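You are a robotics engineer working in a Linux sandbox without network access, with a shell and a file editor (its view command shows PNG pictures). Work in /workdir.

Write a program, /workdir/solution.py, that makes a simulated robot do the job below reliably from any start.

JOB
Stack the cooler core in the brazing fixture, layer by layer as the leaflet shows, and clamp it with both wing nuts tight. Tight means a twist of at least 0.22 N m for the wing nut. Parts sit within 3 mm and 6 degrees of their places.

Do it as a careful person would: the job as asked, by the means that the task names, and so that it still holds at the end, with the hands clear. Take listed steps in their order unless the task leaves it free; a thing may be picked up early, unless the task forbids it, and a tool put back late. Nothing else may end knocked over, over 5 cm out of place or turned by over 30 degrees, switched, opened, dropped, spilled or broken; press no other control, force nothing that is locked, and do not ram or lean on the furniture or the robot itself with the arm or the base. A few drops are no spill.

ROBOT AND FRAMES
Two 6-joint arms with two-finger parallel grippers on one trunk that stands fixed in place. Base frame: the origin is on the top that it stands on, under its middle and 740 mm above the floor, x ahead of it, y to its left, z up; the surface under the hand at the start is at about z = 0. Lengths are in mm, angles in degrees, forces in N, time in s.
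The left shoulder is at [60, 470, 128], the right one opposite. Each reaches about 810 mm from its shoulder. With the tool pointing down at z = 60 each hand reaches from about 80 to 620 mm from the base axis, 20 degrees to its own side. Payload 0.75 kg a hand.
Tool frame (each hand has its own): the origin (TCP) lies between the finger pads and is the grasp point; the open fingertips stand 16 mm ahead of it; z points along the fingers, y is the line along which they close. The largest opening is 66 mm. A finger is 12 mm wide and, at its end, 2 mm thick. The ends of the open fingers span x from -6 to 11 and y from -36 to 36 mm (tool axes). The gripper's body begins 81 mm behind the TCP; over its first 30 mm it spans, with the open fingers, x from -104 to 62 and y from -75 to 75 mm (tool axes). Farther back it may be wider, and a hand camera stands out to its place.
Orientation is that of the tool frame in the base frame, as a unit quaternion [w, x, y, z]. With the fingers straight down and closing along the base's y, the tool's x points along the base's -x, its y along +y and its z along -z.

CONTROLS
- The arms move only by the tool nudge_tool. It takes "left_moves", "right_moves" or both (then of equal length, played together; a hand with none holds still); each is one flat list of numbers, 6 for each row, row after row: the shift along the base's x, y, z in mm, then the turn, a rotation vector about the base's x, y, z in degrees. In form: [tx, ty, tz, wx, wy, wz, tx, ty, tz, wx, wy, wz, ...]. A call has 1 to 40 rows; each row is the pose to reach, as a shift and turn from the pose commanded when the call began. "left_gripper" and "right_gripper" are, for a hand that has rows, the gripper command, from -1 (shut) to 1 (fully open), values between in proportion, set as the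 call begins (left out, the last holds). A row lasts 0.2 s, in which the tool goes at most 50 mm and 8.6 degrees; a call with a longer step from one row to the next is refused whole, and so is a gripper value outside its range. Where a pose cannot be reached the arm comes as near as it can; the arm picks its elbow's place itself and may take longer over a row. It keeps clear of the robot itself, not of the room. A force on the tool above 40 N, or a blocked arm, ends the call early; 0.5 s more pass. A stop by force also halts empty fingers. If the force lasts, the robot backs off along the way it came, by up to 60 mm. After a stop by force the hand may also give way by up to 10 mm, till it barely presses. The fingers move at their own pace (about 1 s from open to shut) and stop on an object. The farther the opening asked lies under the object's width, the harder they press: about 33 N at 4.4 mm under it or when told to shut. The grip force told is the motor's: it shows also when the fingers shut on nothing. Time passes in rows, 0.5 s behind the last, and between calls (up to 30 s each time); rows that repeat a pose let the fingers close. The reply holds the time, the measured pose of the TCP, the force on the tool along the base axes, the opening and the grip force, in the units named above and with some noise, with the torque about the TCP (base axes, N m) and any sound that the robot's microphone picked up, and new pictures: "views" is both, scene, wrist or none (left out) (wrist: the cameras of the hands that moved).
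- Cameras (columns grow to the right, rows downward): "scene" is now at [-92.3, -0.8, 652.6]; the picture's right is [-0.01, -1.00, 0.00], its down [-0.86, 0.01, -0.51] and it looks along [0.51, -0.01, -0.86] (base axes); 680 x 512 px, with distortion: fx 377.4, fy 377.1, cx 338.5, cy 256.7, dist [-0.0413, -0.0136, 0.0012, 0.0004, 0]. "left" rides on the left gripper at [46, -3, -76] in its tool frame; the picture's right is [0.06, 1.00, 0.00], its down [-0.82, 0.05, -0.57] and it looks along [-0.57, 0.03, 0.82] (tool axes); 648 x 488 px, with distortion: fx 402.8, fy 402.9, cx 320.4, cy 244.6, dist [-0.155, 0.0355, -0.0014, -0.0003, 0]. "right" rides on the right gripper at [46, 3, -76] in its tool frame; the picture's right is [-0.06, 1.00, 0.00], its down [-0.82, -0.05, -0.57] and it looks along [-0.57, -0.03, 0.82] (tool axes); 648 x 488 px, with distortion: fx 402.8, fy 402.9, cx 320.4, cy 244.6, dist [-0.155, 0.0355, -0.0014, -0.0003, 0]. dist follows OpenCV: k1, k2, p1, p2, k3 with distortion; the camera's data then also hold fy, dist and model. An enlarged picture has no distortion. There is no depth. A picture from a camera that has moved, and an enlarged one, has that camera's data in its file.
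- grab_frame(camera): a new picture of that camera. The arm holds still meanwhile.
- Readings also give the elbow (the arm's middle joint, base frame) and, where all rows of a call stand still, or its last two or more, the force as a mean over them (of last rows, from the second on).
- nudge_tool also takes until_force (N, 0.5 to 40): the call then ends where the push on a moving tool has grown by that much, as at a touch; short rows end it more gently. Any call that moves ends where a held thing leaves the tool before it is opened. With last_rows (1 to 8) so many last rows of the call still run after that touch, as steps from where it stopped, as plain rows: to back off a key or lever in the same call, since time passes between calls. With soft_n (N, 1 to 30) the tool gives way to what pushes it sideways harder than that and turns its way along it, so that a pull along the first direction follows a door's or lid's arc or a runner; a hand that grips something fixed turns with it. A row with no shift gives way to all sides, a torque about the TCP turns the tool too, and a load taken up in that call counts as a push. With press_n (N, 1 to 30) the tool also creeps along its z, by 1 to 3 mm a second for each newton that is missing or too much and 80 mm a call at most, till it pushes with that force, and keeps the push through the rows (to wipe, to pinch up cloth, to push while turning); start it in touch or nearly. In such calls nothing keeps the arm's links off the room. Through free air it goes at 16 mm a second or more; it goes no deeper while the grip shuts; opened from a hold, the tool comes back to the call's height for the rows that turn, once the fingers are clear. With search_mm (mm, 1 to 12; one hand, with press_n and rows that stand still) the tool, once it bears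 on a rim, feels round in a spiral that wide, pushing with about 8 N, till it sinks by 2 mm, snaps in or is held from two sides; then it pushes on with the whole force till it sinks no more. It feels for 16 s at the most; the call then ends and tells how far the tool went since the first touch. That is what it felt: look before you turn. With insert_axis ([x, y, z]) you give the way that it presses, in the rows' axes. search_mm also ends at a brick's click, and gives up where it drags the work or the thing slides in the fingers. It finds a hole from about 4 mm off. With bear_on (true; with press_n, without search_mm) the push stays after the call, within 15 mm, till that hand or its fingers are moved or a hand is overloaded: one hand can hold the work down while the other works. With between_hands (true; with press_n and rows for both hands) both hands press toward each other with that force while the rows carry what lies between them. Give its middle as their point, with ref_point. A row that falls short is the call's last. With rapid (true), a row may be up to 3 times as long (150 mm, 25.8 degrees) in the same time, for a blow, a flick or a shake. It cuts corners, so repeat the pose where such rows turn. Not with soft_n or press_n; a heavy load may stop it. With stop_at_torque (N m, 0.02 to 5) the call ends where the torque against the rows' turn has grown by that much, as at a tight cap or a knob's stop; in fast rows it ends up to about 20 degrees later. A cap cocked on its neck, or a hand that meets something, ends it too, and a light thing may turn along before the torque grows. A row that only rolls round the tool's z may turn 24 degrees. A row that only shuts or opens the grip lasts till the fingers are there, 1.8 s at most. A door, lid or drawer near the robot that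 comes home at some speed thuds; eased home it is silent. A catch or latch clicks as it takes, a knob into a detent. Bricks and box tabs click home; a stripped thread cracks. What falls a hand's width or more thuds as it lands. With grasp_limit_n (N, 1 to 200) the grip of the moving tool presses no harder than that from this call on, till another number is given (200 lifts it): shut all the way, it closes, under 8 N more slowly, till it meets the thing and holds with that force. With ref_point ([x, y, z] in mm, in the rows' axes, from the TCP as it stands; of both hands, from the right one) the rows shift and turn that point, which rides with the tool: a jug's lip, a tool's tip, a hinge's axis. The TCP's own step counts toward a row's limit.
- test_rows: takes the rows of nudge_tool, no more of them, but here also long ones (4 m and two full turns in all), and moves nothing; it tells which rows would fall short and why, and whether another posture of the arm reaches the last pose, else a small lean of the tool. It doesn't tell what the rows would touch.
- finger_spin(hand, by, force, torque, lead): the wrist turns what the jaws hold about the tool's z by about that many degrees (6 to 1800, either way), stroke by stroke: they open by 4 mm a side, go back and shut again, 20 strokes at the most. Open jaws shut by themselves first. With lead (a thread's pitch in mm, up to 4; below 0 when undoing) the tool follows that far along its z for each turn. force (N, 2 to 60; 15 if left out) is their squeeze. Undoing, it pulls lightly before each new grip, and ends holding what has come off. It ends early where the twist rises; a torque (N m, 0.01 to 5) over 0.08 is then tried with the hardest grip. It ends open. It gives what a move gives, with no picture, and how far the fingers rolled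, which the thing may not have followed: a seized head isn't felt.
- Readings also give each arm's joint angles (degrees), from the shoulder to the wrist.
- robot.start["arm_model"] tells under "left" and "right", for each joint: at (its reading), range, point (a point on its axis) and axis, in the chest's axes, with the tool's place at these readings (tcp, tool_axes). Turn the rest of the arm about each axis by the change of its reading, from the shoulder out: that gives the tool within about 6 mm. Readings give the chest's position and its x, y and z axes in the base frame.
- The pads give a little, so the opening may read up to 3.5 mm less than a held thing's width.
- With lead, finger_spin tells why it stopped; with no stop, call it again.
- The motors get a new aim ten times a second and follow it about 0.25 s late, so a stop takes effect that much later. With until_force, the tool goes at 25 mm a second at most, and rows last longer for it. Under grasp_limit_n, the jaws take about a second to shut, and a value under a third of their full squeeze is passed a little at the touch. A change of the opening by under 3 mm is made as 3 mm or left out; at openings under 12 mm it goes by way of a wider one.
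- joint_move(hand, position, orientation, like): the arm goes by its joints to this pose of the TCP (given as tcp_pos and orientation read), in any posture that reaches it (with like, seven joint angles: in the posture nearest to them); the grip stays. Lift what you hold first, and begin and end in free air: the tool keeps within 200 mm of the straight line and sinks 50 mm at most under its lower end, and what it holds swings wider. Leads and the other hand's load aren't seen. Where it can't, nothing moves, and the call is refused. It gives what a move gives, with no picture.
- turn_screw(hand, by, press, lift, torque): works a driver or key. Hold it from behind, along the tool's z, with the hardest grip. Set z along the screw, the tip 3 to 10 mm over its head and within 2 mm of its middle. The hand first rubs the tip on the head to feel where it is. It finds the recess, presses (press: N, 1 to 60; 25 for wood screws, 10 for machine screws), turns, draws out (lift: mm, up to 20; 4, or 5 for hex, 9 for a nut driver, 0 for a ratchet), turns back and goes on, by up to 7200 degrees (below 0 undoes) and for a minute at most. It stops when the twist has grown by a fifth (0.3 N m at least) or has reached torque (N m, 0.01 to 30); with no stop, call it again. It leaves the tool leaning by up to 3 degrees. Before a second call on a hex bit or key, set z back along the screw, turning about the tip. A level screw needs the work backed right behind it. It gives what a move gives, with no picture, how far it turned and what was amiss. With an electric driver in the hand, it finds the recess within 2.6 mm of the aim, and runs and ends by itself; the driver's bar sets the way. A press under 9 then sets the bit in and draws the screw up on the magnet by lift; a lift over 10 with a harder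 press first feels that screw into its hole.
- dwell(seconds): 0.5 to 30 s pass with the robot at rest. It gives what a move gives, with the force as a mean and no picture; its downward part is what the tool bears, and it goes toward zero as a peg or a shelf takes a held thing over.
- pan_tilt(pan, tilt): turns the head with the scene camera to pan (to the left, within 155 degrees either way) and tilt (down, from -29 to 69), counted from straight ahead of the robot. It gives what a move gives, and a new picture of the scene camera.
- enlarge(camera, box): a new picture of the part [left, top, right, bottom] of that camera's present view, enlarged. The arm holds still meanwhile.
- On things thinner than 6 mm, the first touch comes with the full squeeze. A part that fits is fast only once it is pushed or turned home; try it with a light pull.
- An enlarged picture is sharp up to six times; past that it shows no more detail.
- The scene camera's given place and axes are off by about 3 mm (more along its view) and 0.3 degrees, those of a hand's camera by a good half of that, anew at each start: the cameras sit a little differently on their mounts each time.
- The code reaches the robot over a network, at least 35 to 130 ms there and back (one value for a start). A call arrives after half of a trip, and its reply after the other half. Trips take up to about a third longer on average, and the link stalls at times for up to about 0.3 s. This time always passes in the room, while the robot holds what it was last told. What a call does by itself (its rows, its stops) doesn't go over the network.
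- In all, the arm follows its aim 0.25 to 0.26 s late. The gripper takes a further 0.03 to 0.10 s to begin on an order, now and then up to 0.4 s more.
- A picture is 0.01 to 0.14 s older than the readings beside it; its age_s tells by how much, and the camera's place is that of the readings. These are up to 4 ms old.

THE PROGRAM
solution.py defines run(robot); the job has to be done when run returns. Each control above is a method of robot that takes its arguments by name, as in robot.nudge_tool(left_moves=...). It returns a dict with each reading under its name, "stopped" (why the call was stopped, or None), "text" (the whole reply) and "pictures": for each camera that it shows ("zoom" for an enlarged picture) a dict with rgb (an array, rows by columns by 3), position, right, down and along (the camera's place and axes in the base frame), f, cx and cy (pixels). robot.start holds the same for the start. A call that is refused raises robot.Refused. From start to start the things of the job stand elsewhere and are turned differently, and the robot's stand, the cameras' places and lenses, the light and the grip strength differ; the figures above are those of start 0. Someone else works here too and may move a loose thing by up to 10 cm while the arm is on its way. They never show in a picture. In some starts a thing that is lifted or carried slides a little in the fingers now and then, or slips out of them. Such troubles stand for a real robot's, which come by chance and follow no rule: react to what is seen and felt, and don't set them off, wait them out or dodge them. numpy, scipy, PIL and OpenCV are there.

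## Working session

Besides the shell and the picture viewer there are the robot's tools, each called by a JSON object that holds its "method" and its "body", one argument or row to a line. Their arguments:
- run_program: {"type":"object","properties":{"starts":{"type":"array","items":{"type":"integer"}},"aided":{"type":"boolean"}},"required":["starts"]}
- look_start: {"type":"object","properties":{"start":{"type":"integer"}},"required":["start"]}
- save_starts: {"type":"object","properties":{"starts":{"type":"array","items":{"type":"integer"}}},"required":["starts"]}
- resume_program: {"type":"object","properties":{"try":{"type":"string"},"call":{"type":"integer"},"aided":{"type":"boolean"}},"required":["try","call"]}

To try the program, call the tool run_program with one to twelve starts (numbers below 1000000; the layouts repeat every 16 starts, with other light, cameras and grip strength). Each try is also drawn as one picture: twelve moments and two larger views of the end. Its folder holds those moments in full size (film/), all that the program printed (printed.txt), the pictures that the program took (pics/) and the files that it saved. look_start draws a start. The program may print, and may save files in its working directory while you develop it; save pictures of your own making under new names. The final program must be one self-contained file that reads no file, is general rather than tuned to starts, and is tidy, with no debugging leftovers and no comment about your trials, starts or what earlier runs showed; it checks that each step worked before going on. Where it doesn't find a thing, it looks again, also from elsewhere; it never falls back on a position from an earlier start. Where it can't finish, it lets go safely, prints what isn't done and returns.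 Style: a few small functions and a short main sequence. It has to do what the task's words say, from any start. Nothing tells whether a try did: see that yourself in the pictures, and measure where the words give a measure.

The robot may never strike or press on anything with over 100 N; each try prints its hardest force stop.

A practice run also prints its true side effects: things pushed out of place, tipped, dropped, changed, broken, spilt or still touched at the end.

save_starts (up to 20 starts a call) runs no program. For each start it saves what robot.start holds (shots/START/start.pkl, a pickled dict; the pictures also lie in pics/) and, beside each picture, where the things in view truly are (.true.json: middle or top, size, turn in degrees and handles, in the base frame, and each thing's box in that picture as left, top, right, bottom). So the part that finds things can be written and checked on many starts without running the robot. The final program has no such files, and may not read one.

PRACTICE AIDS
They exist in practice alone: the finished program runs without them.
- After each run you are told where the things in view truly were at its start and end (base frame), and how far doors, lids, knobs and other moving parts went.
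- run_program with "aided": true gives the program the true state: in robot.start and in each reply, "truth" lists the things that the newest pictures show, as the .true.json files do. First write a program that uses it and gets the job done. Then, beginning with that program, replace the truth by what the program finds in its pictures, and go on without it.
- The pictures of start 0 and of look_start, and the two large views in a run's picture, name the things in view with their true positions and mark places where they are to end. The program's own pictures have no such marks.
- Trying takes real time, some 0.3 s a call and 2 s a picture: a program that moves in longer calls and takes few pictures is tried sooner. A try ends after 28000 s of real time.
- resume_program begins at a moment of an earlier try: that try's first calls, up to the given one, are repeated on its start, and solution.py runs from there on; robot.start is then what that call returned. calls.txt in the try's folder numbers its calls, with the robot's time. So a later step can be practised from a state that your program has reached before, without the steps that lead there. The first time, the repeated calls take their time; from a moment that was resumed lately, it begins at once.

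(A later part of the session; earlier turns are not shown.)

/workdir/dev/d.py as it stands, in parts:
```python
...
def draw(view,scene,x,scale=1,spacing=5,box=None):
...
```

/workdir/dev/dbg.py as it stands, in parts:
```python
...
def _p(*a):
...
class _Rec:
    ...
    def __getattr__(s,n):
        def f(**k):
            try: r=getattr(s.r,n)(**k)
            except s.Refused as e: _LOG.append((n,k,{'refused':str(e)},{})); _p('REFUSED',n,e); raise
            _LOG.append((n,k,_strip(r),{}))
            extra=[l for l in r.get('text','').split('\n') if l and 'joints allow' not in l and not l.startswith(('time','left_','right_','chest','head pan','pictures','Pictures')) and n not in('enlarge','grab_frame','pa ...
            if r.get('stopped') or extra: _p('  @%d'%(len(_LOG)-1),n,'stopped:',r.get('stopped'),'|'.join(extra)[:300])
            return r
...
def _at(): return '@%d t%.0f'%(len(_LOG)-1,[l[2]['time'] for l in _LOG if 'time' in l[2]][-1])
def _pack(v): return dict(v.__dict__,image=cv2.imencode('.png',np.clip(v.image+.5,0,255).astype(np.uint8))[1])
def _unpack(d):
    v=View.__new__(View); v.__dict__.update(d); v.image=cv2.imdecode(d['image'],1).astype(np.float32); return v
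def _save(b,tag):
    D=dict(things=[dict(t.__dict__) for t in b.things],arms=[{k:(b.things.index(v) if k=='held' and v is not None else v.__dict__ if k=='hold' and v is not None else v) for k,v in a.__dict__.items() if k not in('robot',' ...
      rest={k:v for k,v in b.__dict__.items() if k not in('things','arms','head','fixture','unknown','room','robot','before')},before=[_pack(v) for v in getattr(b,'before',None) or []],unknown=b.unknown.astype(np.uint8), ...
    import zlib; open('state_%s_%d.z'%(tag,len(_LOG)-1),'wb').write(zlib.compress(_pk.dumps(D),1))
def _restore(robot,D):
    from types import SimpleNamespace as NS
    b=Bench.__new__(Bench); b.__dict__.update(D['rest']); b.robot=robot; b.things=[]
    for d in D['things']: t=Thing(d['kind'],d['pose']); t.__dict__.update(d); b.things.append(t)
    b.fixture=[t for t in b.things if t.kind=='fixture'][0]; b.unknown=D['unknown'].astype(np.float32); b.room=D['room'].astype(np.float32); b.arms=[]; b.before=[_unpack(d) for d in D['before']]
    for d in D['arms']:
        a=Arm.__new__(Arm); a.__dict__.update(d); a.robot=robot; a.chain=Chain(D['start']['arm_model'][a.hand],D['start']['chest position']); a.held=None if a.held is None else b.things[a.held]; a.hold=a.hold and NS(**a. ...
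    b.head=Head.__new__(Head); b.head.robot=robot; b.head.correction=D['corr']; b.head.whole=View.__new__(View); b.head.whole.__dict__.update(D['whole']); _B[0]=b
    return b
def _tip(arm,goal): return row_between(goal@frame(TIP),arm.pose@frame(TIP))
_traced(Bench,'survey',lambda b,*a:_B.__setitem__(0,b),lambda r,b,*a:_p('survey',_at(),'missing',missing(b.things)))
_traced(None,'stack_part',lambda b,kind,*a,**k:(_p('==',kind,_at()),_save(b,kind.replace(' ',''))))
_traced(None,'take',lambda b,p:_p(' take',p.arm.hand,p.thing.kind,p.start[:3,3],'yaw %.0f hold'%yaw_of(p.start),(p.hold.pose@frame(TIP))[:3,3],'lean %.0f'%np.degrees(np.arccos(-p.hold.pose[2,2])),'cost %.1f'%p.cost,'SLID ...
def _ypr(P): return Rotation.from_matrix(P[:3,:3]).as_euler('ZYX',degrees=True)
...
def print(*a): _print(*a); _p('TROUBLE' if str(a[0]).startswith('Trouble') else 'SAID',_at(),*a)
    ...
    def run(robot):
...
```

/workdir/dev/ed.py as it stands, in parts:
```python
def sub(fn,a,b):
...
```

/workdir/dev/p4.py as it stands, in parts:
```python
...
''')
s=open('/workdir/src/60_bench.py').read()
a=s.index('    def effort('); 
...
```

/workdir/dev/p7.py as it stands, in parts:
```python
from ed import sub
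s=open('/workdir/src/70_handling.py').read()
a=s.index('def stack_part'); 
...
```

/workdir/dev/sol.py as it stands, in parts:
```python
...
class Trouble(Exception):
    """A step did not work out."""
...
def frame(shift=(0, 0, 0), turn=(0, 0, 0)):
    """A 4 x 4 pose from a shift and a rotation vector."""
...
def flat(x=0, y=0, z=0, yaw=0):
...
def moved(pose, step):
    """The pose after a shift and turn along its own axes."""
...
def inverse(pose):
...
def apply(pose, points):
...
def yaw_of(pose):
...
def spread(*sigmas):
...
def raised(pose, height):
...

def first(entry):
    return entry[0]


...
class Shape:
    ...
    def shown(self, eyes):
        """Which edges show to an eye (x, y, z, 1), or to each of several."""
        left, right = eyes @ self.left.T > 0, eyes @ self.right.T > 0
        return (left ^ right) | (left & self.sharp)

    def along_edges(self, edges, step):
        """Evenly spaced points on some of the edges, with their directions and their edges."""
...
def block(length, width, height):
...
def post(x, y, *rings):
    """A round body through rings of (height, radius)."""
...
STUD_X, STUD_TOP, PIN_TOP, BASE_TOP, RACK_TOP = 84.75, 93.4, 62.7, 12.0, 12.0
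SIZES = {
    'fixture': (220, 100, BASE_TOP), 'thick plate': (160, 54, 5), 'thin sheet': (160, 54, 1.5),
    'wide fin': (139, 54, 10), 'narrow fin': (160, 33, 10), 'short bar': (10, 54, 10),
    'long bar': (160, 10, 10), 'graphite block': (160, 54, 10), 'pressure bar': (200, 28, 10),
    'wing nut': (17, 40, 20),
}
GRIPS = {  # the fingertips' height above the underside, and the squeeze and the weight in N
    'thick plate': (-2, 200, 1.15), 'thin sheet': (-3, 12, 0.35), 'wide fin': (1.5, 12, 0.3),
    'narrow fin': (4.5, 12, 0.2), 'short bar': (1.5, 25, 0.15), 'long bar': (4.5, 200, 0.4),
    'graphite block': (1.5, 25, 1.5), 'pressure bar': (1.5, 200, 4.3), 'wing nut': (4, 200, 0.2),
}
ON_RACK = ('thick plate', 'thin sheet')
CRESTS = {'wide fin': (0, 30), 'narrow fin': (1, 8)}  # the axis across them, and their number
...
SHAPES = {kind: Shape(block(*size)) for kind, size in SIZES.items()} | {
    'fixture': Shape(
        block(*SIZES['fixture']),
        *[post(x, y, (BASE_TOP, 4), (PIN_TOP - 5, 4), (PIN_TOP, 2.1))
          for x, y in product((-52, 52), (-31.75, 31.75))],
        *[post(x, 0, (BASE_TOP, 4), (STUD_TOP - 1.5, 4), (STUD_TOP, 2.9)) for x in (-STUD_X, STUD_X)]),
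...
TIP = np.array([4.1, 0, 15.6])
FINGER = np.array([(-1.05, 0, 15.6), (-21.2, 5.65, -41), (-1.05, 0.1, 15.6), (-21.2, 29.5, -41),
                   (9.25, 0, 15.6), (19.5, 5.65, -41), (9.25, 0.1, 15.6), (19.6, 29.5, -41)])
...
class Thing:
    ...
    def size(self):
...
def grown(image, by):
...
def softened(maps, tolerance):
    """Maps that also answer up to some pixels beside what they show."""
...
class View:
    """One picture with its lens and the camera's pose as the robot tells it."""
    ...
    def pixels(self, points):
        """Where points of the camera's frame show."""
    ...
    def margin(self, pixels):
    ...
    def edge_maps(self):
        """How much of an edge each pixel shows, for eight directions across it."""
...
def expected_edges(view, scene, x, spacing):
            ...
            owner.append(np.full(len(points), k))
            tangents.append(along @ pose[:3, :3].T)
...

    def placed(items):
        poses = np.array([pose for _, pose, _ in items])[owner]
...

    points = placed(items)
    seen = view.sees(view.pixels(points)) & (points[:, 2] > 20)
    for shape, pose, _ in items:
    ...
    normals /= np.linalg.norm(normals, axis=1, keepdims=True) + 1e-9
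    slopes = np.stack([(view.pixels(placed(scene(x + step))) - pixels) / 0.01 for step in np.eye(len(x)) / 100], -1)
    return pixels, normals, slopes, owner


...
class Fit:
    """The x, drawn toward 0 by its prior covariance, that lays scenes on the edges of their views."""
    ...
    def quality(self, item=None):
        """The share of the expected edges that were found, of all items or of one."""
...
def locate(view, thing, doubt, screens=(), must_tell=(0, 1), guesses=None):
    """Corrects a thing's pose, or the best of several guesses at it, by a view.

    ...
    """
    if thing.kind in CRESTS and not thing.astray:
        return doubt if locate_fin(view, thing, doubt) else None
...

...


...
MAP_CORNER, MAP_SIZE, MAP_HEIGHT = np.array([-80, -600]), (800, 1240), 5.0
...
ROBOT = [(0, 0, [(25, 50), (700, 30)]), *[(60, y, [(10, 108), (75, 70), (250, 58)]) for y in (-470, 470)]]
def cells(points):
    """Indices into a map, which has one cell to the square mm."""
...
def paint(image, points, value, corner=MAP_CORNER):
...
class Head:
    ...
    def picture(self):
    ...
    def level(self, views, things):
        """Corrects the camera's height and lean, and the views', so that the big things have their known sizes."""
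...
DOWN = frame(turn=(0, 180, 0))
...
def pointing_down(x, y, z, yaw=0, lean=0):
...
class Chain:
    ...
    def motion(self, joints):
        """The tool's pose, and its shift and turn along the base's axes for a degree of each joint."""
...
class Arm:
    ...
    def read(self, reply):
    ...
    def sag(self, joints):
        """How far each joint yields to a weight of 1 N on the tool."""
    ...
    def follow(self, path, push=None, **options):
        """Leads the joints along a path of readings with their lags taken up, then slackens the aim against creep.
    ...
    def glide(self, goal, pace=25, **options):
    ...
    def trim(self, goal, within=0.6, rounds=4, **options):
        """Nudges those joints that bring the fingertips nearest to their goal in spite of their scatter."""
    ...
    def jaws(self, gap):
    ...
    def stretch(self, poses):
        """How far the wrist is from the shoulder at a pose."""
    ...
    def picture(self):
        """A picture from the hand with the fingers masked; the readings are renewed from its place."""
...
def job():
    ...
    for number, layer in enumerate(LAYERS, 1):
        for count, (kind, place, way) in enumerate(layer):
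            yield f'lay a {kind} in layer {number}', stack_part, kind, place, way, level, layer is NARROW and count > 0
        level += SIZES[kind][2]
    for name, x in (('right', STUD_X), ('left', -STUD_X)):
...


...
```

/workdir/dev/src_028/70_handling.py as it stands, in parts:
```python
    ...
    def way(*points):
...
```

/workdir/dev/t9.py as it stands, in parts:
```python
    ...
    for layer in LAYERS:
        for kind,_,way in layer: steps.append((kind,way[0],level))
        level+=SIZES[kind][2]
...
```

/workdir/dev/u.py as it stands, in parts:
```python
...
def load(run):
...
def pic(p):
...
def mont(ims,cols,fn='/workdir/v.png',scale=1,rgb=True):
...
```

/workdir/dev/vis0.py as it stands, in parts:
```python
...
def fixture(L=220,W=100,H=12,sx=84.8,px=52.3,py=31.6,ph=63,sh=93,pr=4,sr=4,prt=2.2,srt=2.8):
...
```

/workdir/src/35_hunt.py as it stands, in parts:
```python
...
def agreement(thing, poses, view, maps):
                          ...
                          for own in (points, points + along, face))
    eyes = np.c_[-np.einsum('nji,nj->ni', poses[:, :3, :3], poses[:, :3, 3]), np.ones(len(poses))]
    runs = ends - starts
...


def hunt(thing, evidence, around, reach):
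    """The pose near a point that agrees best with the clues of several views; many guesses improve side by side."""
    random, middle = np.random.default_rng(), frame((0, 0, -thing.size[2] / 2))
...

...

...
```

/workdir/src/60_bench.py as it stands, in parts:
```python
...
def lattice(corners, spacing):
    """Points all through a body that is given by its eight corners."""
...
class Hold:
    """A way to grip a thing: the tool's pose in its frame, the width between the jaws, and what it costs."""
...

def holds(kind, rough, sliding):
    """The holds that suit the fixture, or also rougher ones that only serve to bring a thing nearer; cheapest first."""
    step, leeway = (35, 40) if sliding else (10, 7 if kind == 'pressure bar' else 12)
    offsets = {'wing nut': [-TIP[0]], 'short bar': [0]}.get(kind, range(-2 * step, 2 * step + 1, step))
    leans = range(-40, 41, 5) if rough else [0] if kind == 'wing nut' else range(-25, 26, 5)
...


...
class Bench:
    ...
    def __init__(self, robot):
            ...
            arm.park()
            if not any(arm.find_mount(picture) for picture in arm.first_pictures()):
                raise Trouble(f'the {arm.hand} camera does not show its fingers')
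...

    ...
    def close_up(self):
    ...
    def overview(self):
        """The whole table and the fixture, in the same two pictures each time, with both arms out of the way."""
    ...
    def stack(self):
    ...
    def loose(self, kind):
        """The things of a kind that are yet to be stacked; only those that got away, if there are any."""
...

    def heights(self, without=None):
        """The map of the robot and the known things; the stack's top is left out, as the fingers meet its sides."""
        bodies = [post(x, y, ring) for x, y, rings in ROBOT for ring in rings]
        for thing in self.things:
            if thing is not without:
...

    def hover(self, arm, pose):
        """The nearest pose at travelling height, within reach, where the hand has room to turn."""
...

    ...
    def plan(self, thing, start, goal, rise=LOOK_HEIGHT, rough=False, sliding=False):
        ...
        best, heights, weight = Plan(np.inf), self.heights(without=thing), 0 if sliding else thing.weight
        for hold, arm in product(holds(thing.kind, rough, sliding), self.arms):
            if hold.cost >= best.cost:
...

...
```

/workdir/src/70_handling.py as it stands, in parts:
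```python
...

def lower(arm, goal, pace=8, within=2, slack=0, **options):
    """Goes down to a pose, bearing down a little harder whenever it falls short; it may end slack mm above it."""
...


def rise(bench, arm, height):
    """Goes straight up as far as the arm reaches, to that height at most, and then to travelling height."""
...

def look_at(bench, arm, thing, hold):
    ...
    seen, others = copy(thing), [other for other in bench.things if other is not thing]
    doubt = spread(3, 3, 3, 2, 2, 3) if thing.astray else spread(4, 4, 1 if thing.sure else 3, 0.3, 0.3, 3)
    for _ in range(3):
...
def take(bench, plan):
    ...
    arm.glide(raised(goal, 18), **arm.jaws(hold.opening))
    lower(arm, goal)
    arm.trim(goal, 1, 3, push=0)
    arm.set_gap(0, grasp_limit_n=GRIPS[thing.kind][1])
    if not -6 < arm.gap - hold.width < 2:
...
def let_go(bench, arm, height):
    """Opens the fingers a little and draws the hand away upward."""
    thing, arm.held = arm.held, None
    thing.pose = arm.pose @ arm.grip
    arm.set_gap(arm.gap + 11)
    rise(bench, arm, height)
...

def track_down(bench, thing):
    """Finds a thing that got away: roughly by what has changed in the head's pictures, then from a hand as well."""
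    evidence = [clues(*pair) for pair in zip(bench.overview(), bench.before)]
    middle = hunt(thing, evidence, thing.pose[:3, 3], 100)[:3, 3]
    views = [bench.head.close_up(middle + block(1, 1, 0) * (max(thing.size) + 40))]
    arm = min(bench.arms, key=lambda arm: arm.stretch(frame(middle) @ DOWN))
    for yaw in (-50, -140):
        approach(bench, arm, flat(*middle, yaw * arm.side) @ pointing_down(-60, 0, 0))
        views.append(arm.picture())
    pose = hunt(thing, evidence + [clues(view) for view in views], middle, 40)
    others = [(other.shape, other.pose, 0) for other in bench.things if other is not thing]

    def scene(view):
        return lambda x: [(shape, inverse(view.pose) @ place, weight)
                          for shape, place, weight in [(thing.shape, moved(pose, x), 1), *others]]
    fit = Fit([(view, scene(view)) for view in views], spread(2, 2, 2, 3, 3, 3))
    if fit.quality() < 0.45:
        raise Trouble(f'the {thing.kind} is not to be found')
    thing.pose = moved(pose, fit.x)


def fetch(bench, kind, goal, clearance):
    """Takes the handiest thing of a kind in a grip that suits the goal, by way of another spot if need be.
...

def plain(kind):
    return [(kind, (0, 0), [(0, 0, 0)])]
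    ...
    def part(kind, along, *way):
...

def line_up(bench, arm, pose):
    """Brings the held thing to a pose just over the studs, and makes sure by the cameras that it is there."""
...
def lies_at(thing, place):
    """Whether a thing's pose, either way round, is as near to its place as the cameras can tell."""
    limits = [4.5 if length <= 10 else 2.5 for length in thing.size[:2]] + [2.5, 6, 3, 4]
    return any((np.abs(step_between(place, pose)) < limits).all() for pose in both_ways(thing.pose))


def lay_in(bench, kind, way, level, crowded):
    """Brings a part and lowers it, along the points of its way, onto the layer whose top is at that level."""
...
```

View /workdir/v.png

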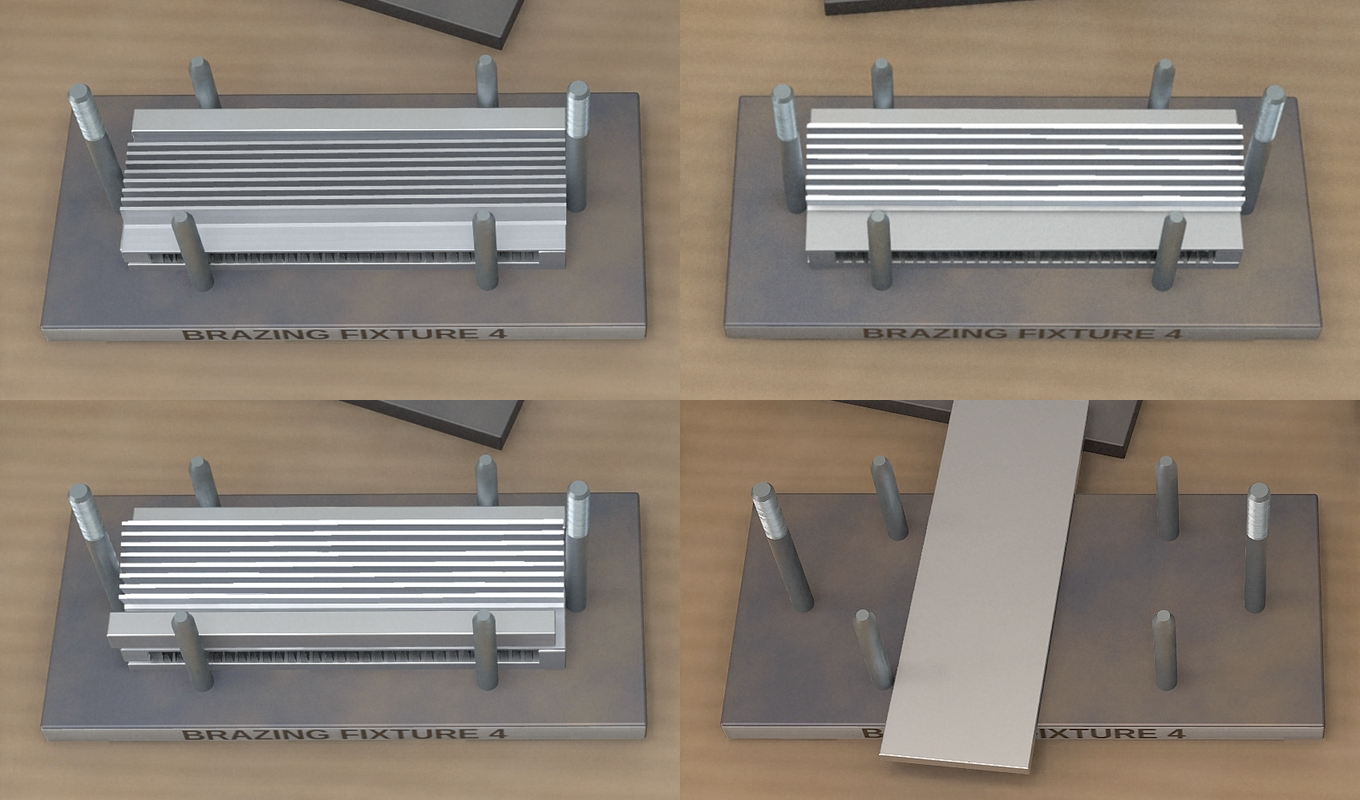

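```bash
cd /workdir/dev; cat > p8.py <<'E'
from ed import sub
sub('20',"'narrow fin': (4.5, 12, 0.2)","'narrow fin': (3, 12, 0.2)")
s=open('/workdir/src/70_handling.py').read()
a=s.index('def lower('); b=s.index('def rise(')
s=s[:a]+'''def lower(arm, goal, pace=8, within=2, slack=3.5, push=0, **options):
    """Goes down to a pose, bearing down harder while that brings it nearer; it may end up to slack mm above it.

    Gives the push that it took to get there.
    """
    short = np.inf
    for _ in range(4):
        arm.glide(goal, pace, push=push, **options)
        before, short = short, arm.pose[2, 3] - goal[2, 3]
        if short < within:
            return push
        blocked = push > 2 and before - short < 0.7
        push += short / -(arm.chain.motion(arm.joints)[1][2] @ arm.sag(arm.joints))
        if blocked or push > 8:
            break
    if short > max(within + 1.5, slack):
        raise Trouble(f'the {arm.hand} hand met something {short:.0f} mm too early')
    return 0


'''+s[b:]
s=s.replace('''    lower(arm, goal)
    arm.trim(goal, 1, 3, push=0)
''','''    lower(arm, goal, slack=7 if thing.kind in ON_RACK else 4)
    arm.trim(raised(goal, max(arm.pose[2, 3] - goal[2, 3], 0)), 1, 3, push=0)
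''')
s=s.replace('''    """Opens the fingers a little and draws the hand away upward."""
    thing, arm.held = arm.held, None
    thing.pose = arm.pose @ arm.grip
''','''    """Stops pushing, opens the fingers a little and draws the hand away upward."""
    arm.follow([arm.joints], push=arm.held.weight / 2)
    thing, arm.held = arm.held, None
    thing.pose = arm.pose @ arm.grip
''')
a=s.index('def plain(kind)'); b=s.index('def line_up')
s=s[:a]+'''Part = namedtuple('Part', 'kind place way', defaults=[(0, 0), [(0, 0, 0)]])  # in the fixture's frame, on its layer

# First a bar, then the fin, which is brought up to it, then the other bar into the room that is left.
WIDE = [Part('short bar', (75, 0), [(74.5, 0, 1)]),
        Part('wide fin', (1, 0), [(-5.6, 0, 2), (3.5, 0, 1)]),
        Part('short bar', (-75, 0), [(-74.2, 0, 14), (-75.8, 0, 12), (-75.5, 0, 1)])]
NARROW = [Part('long bar', (0, 22), [(0, 21.5, 1)]),
          Part('narrow fin', (0, -7.5), [(0, -7.5, 0.5)]),
          Part('long bar', (0, -22), [(0, -21.2, 15), (0, -22.8, 12), (0, -22.5, 1)])]
PLATE, SHEET = [Part('thick plate')], [Part('thin sheet')]
LAYERS = [PLATE, WIDE, SHEET, NARROW, SHEET, WIDE, PLATE, [Part('graphite block')], [Part('pressure bar')]]


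'''+s[b:]
a=s.index('def lay_in')
s=s[:a]+'''def push_fin_home(bench, level):
    """Pushes the narrow fin up to the first long bar with the shut fingers."""
    fin, middle = bench.stack()[-1], bench.fixture.pose @ flat(0, 0, level + 1)
    plan, push = bench.plan(fin, middle, middle), 0
    poses = [frame(middle[:3, :3] @ (0, y, z)) @ plan.start @ plan.hold.pose
             for y, z in ((-34, 20), (-34, 0), (-25, 0), (-16.5, 0), (-22, 2))]
    approach(bench, plan.arm, poses[0])
    lower(plan.arm, poses[0], 25, 6, **plan.arm.jaws(0))
    for pose in poses[1:]:
        push = lower(plan.arm, pose, 4, slack=5, push=push)
    rise(bench, plan.arm, STUD_TOP + 25)
    fin.pose = middle @ flat(0, 1, -1)


def lay_in(bench, part, level):
    """Brings a part and lowers it, along the points of its way, onto the layer whose top is at that level."""
    crowded = part is NARROW[-1]  # the fin leaves no room for a finger, so the bar drops the last bit
    if crowded:
        push_fin_home(bench, level)
    planned = bench.fixture.pose @ flat(*part.way[0][:2], level + 4 - min(GRIPS[part.kind][0], 0))
    arm, entry = fetch(bench, part.kind, planned, STUD_TOP + 1 - level)
    thing, turn, push = arm.held, inverse(planned) @ entry, 0
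    line_up(bench, arm, raised(entry, STUD_TOP + 1 - level))
    lowest = max(0, (9.7 if crowded else 0.7) - apply(inverse(arm.grip), FINGER[[0, 4]])[:, 2].min())
    for count, (x, y, z) in enumerate(part.way):
        pose = bench.fixture.pose @ flat(x, y, level + max(z, lowest)) @ turn @ inverse(arm.grip)
        push = lower(arm, pose, 3 if count else 8, slack=3.5 if crowded else 5.5, push=push)
        if part.kind in ('short bar', 'long bar') and count in (0, 2):
            arm.trim(pose, 0.8, 3, push=push)
    let_go(bench, arm, STUD_TOP + 25)
    return thing


def stack_part(bench, part, level):
    """Lays a part in its place and checks by the head camera that it lies there, unless it has dropped right into it."""
    place = bench.fixture.pose @ flat(*part.place, level)
    dropped_in = next((thing for thing in bench.loose(part.kind) if lies_at(thing, place)), None)
    thing = dropped_in or lay_in(bench, part, level)
    views, thing.pose = bench.overview(), place
    if not dropped_in:
        shows = locate(views[1], thing, spread(2, 2, 1, 1, 1, 1.5), [*bench.stack(), bench.fixture]) is not None
        if not (shows and lies_at(thing, place)):
            thing.astray = True
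            raise Trouble(f'the {part.kind} does not lie in its place')
    bench.before, thing.pose, thing.stacked, thing.astray = views, place, True, False
'''
s=s.replace('''    limits = [4.5 if length <= 10 else 2.5 for length in thing.size[:2]] + [2.5, 6, 3, 4]
''','''    limits = [4.5 if length <= 10 else 2.8 for length in thing.size[:2]] + [2.5, 6, 3, 4]
    if thing.kind in CRESTS:
        limits[1] = 8
''')
s=s.replace("bench.stack()[-1], bench.fixture","next(t for t in bench.stack() if t.kind == 'narrow fin'), bench.fixture")
s=s.replace('''    fin, middle = next(t for t in bench.stack() if t.kind == 'narrow fin'), bench.fixture.pose @ flat(0, 0, level + 1)
''','''    fin = next(thing for thing in bench.stack() if thing.kind == 'narrow fin')
    middle = bench.fixture.pose @ flat(0, 0, level + 1)
''')
a=s.index('def track_down'); b=s.index('def fetch(')
s=s[:a]+'''def track_down(bench, thing):
    """Finds a thing that got away: roughly by what has changed in the head's pictures, then from a hand as well."""
    evidence, ground = [changes(*pair) for pair in zip(bench.overview(), bench.before)], bench.heights(thing, 0)
    middle = hunt(thing, evidence, ground, thing.pose[:3, 3], 100)[:3, 3]
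    views = [bench.head.close_up(middle + block(1, 1, 0) * (max(thing.size) + 40))]
    arm = min(bench.arms, key=lambda arm: arm.stretch(frame(middle) @ DOWN))
    for yaw in (-50, -140):
        approach(bench, arm, flat(*middle, yaw * arm.side) @ pointing_down(-60, 0, 0))
        views.append(arm.picture())
    pose = hunt(thing, evidence + [features(view, thing) for view in views], ground, middle, 40)
    others = [(other.shape, other.pose, 0) for other in bench.things if other is not thing]

    def scene(view):
        return lambda x: [(shape, inverse(view.pose) @ place, weight)
                          for shape, place, weight in [(thing.shape, moved(pose, x), 1), *others]]
    fit = Fit([(view, scene(view)) for view in views], spread(1, 1, 0.5, 0.1, 0.1, 1) if level(pose) else ASTRAY / 4)
    if fit.quality() < 0.45:
        raise Trouble(f'the {thing.kind} is not to be found')
    thing.pose = pose if thing.kind in CRESTS else moved(pose, fit.x)


'''+s[b:]
s=s.replace("doubt = spread(3, 3, 3, 2, 2, 3) if thing.astray else spread(4, 4, 1 if thing.sure else 3, 0.3, 0.3, 3)",
            "doubt = spread(4, 4, 1 if thing.sure else 3, 0.3, 0.3, 3) if lies_flat(thing.pose) else ASTRAY").replace("if level(pose) else","if lies_flat(pose) else")
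open('/workdir/src/70_handling.py','w').write(s)
sub('30',"    if thing.kind in CRESTS and not thing.astray:","    if thing.kind in CRESTS and (lies_flat(thing.pose) or not thing.astray):")
sub('10','''def first(entry):''','''def lies_flat(pose):
    return pose[..., 2, 2] > np.cos(np.radians(1.5))


def first(entry):''')
sub('90','''        for count, (kind, place, way) in enumerate(layer):
            yield f'lay a {kind} in layer {number}', stack_part, kind, place, way, level, layer is NARROW and count > 0
        level += SIZES[kind][2]''','''        for part in layer:
            yield f'lay a {part.kind} in layer {number}', stack_part, part, level
        level += SIZES[part.kind][2]''')
s=open('/workdir/src/60_bench.py').read()
a=s.index('    def heights('); b=s.index('    def hover(')
s=s[:a]+'''    def heights(self, without=None, sunk=8):
        """The map of the robot and the known things. The base and the stack are sunk, as the fingers touch their tops."""
        bodies = [post(x, y, ring) for x, y, rings in ROBOT for ring in rings]
        for thing in self.things:
            if thing is not without:
                bodies += [apply(raised(thing.pose, -sunk * (thing.stacked or body is self.fixture.shape.bodies[0])), body)
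                           for body in thing.shape.bodies]
        heights = np.zeros(MAP_SIZE, np.float32)
        for body in sorted(bodies, key=lambda body: body[:, 2].max()):
            paint(heights, body, body[:, 2].max())
        return grown(heights, 2 if sunk else 0)

'''+s[b:]
s=s.replace("self.fixture.shape.bodies[0])), body)\n                           for body in thing.shape.bodies]","base)), body)\n                           for body in thing.shape.bodies]").replace("        bodies = [post(x, y, ring) for x, y, rings in ROBOT for ring in rings]\n","        bodies, base = [post(x, y, ring) for x, y, rings in ROBOT for ring in rings], SHAPES['fixture'].bodies[0]\n")
a=s.index('def holds('); b=s.index('Plan = ')
s=s[:a]+'''def holds(thing, rough, sliding):
    """The holds that suit the fixture, or also rougher ones that only serve to bring a thing nearer; cheapest first."""
    kind, farthest = thing.kind, 70 if sliding else 60 if rough and thing.astray else 20
    leeway = 40 if sliding else 7 if kind == 'pressure bar' else 12 if farthest == 20 else 20
    offsets = {'wing nut': [-TIP[0]], 'short bar': [0]}.get(kind, np.linspace(-farthest, farthest, 7 if farthest == 60 else 5))
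    leans = range(-40, 41, 5) if rough else [0] if kind == 'wing nut' else range(-25, 26, 5)
    rolls = (0, -1, 1) if rough and kind not in ON_RACK else [0]
    found = [Hold(kind, *choice, leeway=leeway) for choice in product(offsets, leans, rolls)]
    if rough and kind == 'short bar':
        found += [Hold(kind, offset, lean, crosswise=True) for offset, lean in product((0, -15, 15), leans)]
    return sorted(found, key=lambda hold: hold.cost)


'''+s[b:]
s=s.replace("holds(thing.kind, rough, sliding)","holds(thing, rough, sliding)")
open('/workdir/src/60_bench.py','w').write(s)
sub('dbg.py',"lambda b,kind,*a,**k:(_p('==',kind,_at()),_save(b,kind.replace(' ','')))","lambda b,p,*a,**k:(_p('==',p.kind,_at()),_save(b,p.kind.replace(' ','')))")
sub('dbg.py',"('time','left_',","('stops so far','time','left_',")
sub('t9.py',"for kind,_,way in layer","for kind,_,way in layer")
E
python3 p8.py; git -C /workdir status 2>/dev/null | head -1; mv ../src/35_hunt.py ../src/45_hunt.py; cat > ../src/45_hunt.py <<'E'


# ---------------------------------------------------------------- finding a thing that lies anyhow

ASTRAY = spread(3, 3, 3, 2, 2, 3)


def changes(view, before):
    """Clues to a thing: a view with maps of its new edges, by direction, and a last one of where it has changed."""
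    change = np.log(view.image + 25) - np.log(before.image + 25)
    change = cv2.blur(np.abs(change - np.median(change, axis=(0, 1))).mean(2), (3, 3))
    edges = [np.maximum(new - grown(old, 1), 0) for new, old in zip(view.edge_maps(), before.edge_maps())]
    return view, edges + [np.where(before.open, np.clip(change / 0.08 - 0.4, 0, 1), np.float32(0.3))]


def features(view, thing):
    """Clues to a thing: a view with maps of its edges, by direction, and a last one of where stripes show a fin."""
    edges = view.edge_maps()
    stripes = cv2.morphologyEx(np.max(edges, axis=0), cv2.MORPH_CLOSE, np.ones((7, 7)))
    return view, edges + [cv2.morphologyEx(stripes, cv2.MORPH_OPEN, np.ones((11, 11))) * (thing.kind in CRESTS)]


def looked_up(view, maps, which, pixels):
    at = np.clip(pixels + 0.5, 0, view.size - 1).astype(int)
    return maps[which, at[..., 1], at[..., 0]] * (view.margin(pixels) > 0)


def placed(poses, points):
    return np.swapaxes(poses[:, :3, :3] @ points.T + poses[:, :3, 3:], 1, 2)


def agreement(thing, poses, view, maps):
    """For many poses of a thing at once: how well a view's clues show its edges, and its area with a border."""
    shape, poses = thing.shape, inverse(view.pose) @ poses
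    points, along, edge = shape.along_edges(np.arange(len(shape.starts)), shape.lengths.sum() / 90)
    starts, scale = view.pixels(placed(poses, points)), view.focal[0] / poses[:, 2, 3:]
    runs = view.pixels(placed(poses, points + along)) - starts
    eyes = np.c_[-np.einsum('nji,nj->ni', poses[:, :3, :3], poses[:, :3, 3]), np.ones(len(poses))]
    lengths = np.linalg.norm(runs, axis=2) + 1e-9
    shown, border = (lengths / scale * mask[:, edge] for mask in (shape.shown(eyes), shape.bordering(eyes)))
    across = np.round(np.arctan2(runs[..., 0], -runs[..., 1]) / np.pi * 8).astype(int) % 8
    edges = looked_up(view, maps, across, starts) - 0.1 * (view.margin(starts) > 0)
    out = runs[..., ::-1] * (1, -1) * (3 * scale / lengths)[..., None]
    out *= np.sign((out * (starts - starts.mean(1, keepdims=True))).sum(2, keepdims=True))
    area = looked_up(view, maps, 8, starts - out) - 0.7 * looked_up(view, maps, 8, starts + out)
    return (edges * shown).sum(1) / (0.5 * shown.sum(1) + 28) + 0.6 * (area * border).sum(1) / (border.sum(1) + 5)


def plausibility(thing, poses, ground):
    """For many poses of a thing at once: a fine for sinking into the ground, and a prize for lying flat on it."""
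    inner = np.maximum(np.subtract(thing.size, 8), 0)
    underside = placed(poses, lattice(block(*inner[:2], 0), (20, 20, 99))[::2])
    gaps = underside[..., 2] - ground[cells(underside)]
    sunk = np.clip(-gaps, 0, 10).mean(1) + np.maximum(-placed(poses, thing.shape.points)[..., 2].min(1), 0)
    hovering = np.minimum(np.abs(np.percentile(gaps, 15, axis=1)), np.abs(poses[:, 2, 3] - RACK_TOP) + 1)
    return lies_flat(poses) * (0.3 - 0.04 * np.minimum(hovering, 8)) - 0.05 * sunk


def motions(shifts, turns):
    poses = np.tile(np.eye(4), (len(shifts), 1, 1))
    poses[:, :3, :3], poses[:, :3, 3] = turns.as_matrix(), shifts
    return poses


def first_guesses(thing, evidence, ground, around, reach, random, count=24000):
    """Poses of a thing's middle near a point, mostly where the pictures have changed; every other one lies flat."""
    places = random.normal(around[:2], reach, (8 * count, 2))
    places = np.c_[places, ground[cells(places)] + thing.size[2] / 2 + 60 * random.random(len(places)) ** 4]
    odds = 0.02 + sum(looked_up(view, maps, 8, view.pixels(apply(inverse(view.pose), places))) for view, maps in evidence)
    turns = np.c_[random.uniform(0, 360, count), random.laplace(0, 20, (count, 2)) * (np.arange(count) % 2)[:, None]]
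    return motions(random.choice(places, count, p=odds / odds.sum()), Rotation.from_euler('ZYX', turns, degrees=True))


def hunt(thing, evidence, ground, around, reach):
    """The pose near a point that agrees best with the clues of several views; many guesses improve side by side."""
    random, middle, poses = np.random.default_rng(), frame((0, 0, -thing.size[2] / 2)), None
    radii = np.sqrt(np.sum(np.square(thing.size)) - np.square(thing.size)) / 2

    def merits(poses):
        return (sum(agreement(thing, poses @ middle, *clues) for clues in soft) + plausibility(thing, poses @ middle, ground)
                - 0.03 * ((poses[:, :2, 3] - around[:2]) ** 2).sum(1) / reach ** 2)
    for tolerance, count in ((8, 200), (5, 75), (3, 30), (1.5, 10), (0.8, 3)):
        soft = [(view, softened(maps, tolerance * view.focal[0] / np.linalg.norm(view.pose[:3, 3] - around)))
                for view, maps in evidence]
        poses = first_guesses(thing, soft, ground, around, reach, random) if poses is None else poses
        poses = poses[np.argsort(-np.hstack([merits(part) for part in np.array_split(poses, 6)]))]
        poses = np.vstack([poses[lies_flat(poses)][:count], poses[~lies_flat(poses)][:count]])
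        for _ in range(5):
            brood = np.repeat(poses, 1200 // count, 0)
            steps = random.normal(size=(len(brood), 6)) * tolerance * 0.6 * random.lognormal(0, 0.7, (len(brood), 1))
            steps[::1200 // count], steps[lies_flat(brood), 3:5] = 0, 0
            brood = brood @ motions(steps[:, :3], Rotation.from_rotvec(steps[:, 3:] / radii))
            poses = brood[merits(brood).reshape(len(poses), -1).argmax(1) + np.arange(0, len(brood), 1200 // count)]
    best = poses[merits(poses).argmax()]
    alike = [frame(turn=turn) for turn in Rotation.create_group('O').as_rotvec(degrees=True)]
    alike = [best @ turn for turn in alike if np.allclose(np.abs(turn[:3, :3]) @ thing.size, thing.size)]
    return (best if thing.kind == 'wing nut' else max(alike, key=lambda pose: pose[2, 2])) @ middle
E
python3 - <<'E'
from ed import sub
sub('20','''        left, right = eyes @ self.left.T > 0, eyes @ self.right.T > 0
        return (left ^ right) | (left & self.sharp)
''','''        return self.bordering(eyes) | ((eyes @ self.left.T > 0) & self.sharp)

    def bordering(self, eyes):
        return (eyes @ self.left.T > 0) ^ (eyes @ self.right.T > 0)
''')
sub('30','''    def placed(items):''','''    def in_camera(items):''')
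sub('30',"points = placed(items)","points = in_camera(items)")
sub('30',"view.pixels(placed(scene(x + step)))","view.pixels(in_camera(scene(x + step)))")
E
python3 build.py
cat > e25.py <<'E'
# offline replay of track_down:  python3 e25.py run [run...]   (run or run:call)
from d import *
import re,zlib,os
os.chdir('/tmp')
src=open('/workdir/dev/dbg.py').read()
exec(src[src.index('def _unpack'):src.index('def _save')]+src[src.index('def _restore'):src.index('def _tip')]); _B=[None]
def ypr(P): return Rotation.from_matrix(P[:3,:3]).as_euler('ZYX',degrees=True)
np.set_printoptions(precision=0,suppress=True)
ims=[]
for arg in sys.argv[1:]:
  run,*only=arg.split(':'); L=load(run)
  for f in sorted(glob.glob('/workdir/runs/%s/state_hunt_*.z'%run),key=lambda f:int(f.split('_')[-1][:-2])):
    n=int(f.split('_')[-1][:-2])
    if only and str(n) not in only: continue
    b=_restore(None,pickle.loads(zlib.decompress(open(f,'rb').read()))); t=[t for t in b.things if t.astray][0]
    P=[i for i in range(n+1,len(L)) if L[i][0] in('grab_frame','enlarge')][:5]
    if len(P)<5: continue
    def head(i):
        v=View(pic(list(L[i][2]['pictures'].values())[0])); v.pose=b.head.correction@v.pose; return v
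    b.overview=lambda:[head(P[0]),head(P[1])]; b.head.close_up=lambda p:head(P[2]); rest=P[3:]; V=[head(P[2])]
    a=[a for a in b.arms if a.hand==L[P[3]][1]['camera']][0]; b.arms=[a]
    def approach(bench,arm,pose):
        i=rest.pop(0); arm.read(L[i-1][2])
        class R:
            def grab_frame(s,camera): return {'pictures':{camera:pic(L[i][2]['pictures'][camera])}}
        arm.robot=R(); V.append(arm.picture())
    sol.approach=approach; t0=time.time(); H=[]
    def h(*a): H.append(hunt(*a)); return H[-1]
    sol.hunt=h; ok=''
    try: track_down(b,t)
    except Trouble as e: ok='NOT FOUND'
    c=apply(t.pose,(0,0,t.size[2]/2)); T=[u for u in L[P[0]][2].get('truth',[]) if u['name'].split()[0]==t.kind.split()[0]]
    u=min(T,key=lambda u:np.linalg.norm(u['centre']-c)) if T else dict(centre=c*np.nan,yaw=0,tilt=-1)
    print(run[-3:],n,t.kind,'rough',(apply(H[0],(0,0,t.size[2]/2))-u['centre']),'err',c-u['centre'],'yaw %.0f'%((yaw_of(t.pose)-u['yaw']+90)%180-90),'tilt',ypr(t.pose)[1:],u['tilt'],ok,'%.0fs'%(time.time()-t0),flush=True)
    if only: ims+=[cv2.resize(draw(v,lambda x:[(t.shape,inverse(v.pose)@t.pose,1)],np.zeros(1)),(480,360)) for v in V]
if ims: mont(ims,3)
E
(python3 e25.py 029_start100 029_start102 > o0.txt 2>&1 & python3 e25.py 029_start101 029_start103 > o1.txt 2>&1; wait); cat o0.txt o1.txt
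```

```text
1719 lines
Traceback (most recent call last):
  File "/workdir/dev/e25.py", line 30, in <module>
    try: track_down(b,t)
         ~~~~~~~~~~^^^^^
  File "/workdir/dev/sol.py", line 1455, in track_down
    middle = hunt(thing, evidence, ground, thing.pose[:3, 3], 100)[:3, 3]
             ~~~~^^^^^^^^^^^^^^^^^^^^^^^^^^^^^^^^^^^^^^^^^^^^^^^^^
  File "/workdir/dev/e25.py", line 28, in h
    def h(*a): H.append(hunt(*a)); return H[-1]
                        ~~~~^^^^
  File "/workdir/dev/sol.py", line 764, in hunt
    poses = poses[np.argsort(-np.hstack([merits(part) for part in np.array_split(poses, 6)]))]
                                         ~~~~~~^^^^^^
  File "/workdir/dev/sol.py", line 758, in merits
    return (sum(agreement(thing, poses @ middle, *clues) for clues in soft) + plausibility(thing, poses @ middle, ground)
                                                                              ~~~~~~~~~~~~^^^^^^^^^^^^^^^^^^^^^^^^^^^^^^^
  File "/workdir/dev/sol.py", line 731, in plausibility
    gaps = underside[..., 2] - ground[cells(underside)]
           ~~~~~~~~~~~~~~~~~~^~~~~~~~~~~~~~~~~~~~~~~~~~
ValueError: operands could not be broadcast together with shapes (4000,36) (36,4000) 
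Traceback (most recent call last):
  File "/workdir/dev/e25.py", line 30, in <module>
    try: track_down(b,t)
         ~~~~~~~~~~^^^^^
  File "/workdir/dev/sol.py", line 1455, in track_down
    middle = hunt(thing, evidence, ground, thing.pose[:3, 3], 100)[:3, 3]
             ~~~~^^^^^^^^^^^^^^^^^^^^^^^^^^^^^^^^^^^^^^^^^^^^^^^^^
  File "/workdir/dev/e25.py", line 28, in h
    def h(*a): H.append(hunt(*a)); return H[-1]
                        ~~~~^^^^
  File "/workdir/dev/sol.py", line 764, in hunt
    poses = poses[np.argsort(-np.hstack([merits(part) for part in np.array_split(poses, 6)]))]
                                         ~~~~~~^^^^^^
  File "/workdir/dev/sol.py", line 758, in merits
    return (sum(agreement(thing, poses @ middle, *clues) for clues in soft) + plausibility(thing, poses @ middle, ground)
                                                                              ~~~~~~~~~~~~^^^^^^^^^^^^^^^^^^^^^^^^^^^^^^^
  File "/workdir/dev/sol.py", line 731, in plausibility
    gaps = underside[..., 2] - ground[cells(underside)]
           ~~~~~~~~~~~~~~~~~~^~~~~~~~~~~~~~~~~~~~~~~~~~
ValueError: operands could not be broadcast together with shapes (4000,36) (36,4000) 
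```

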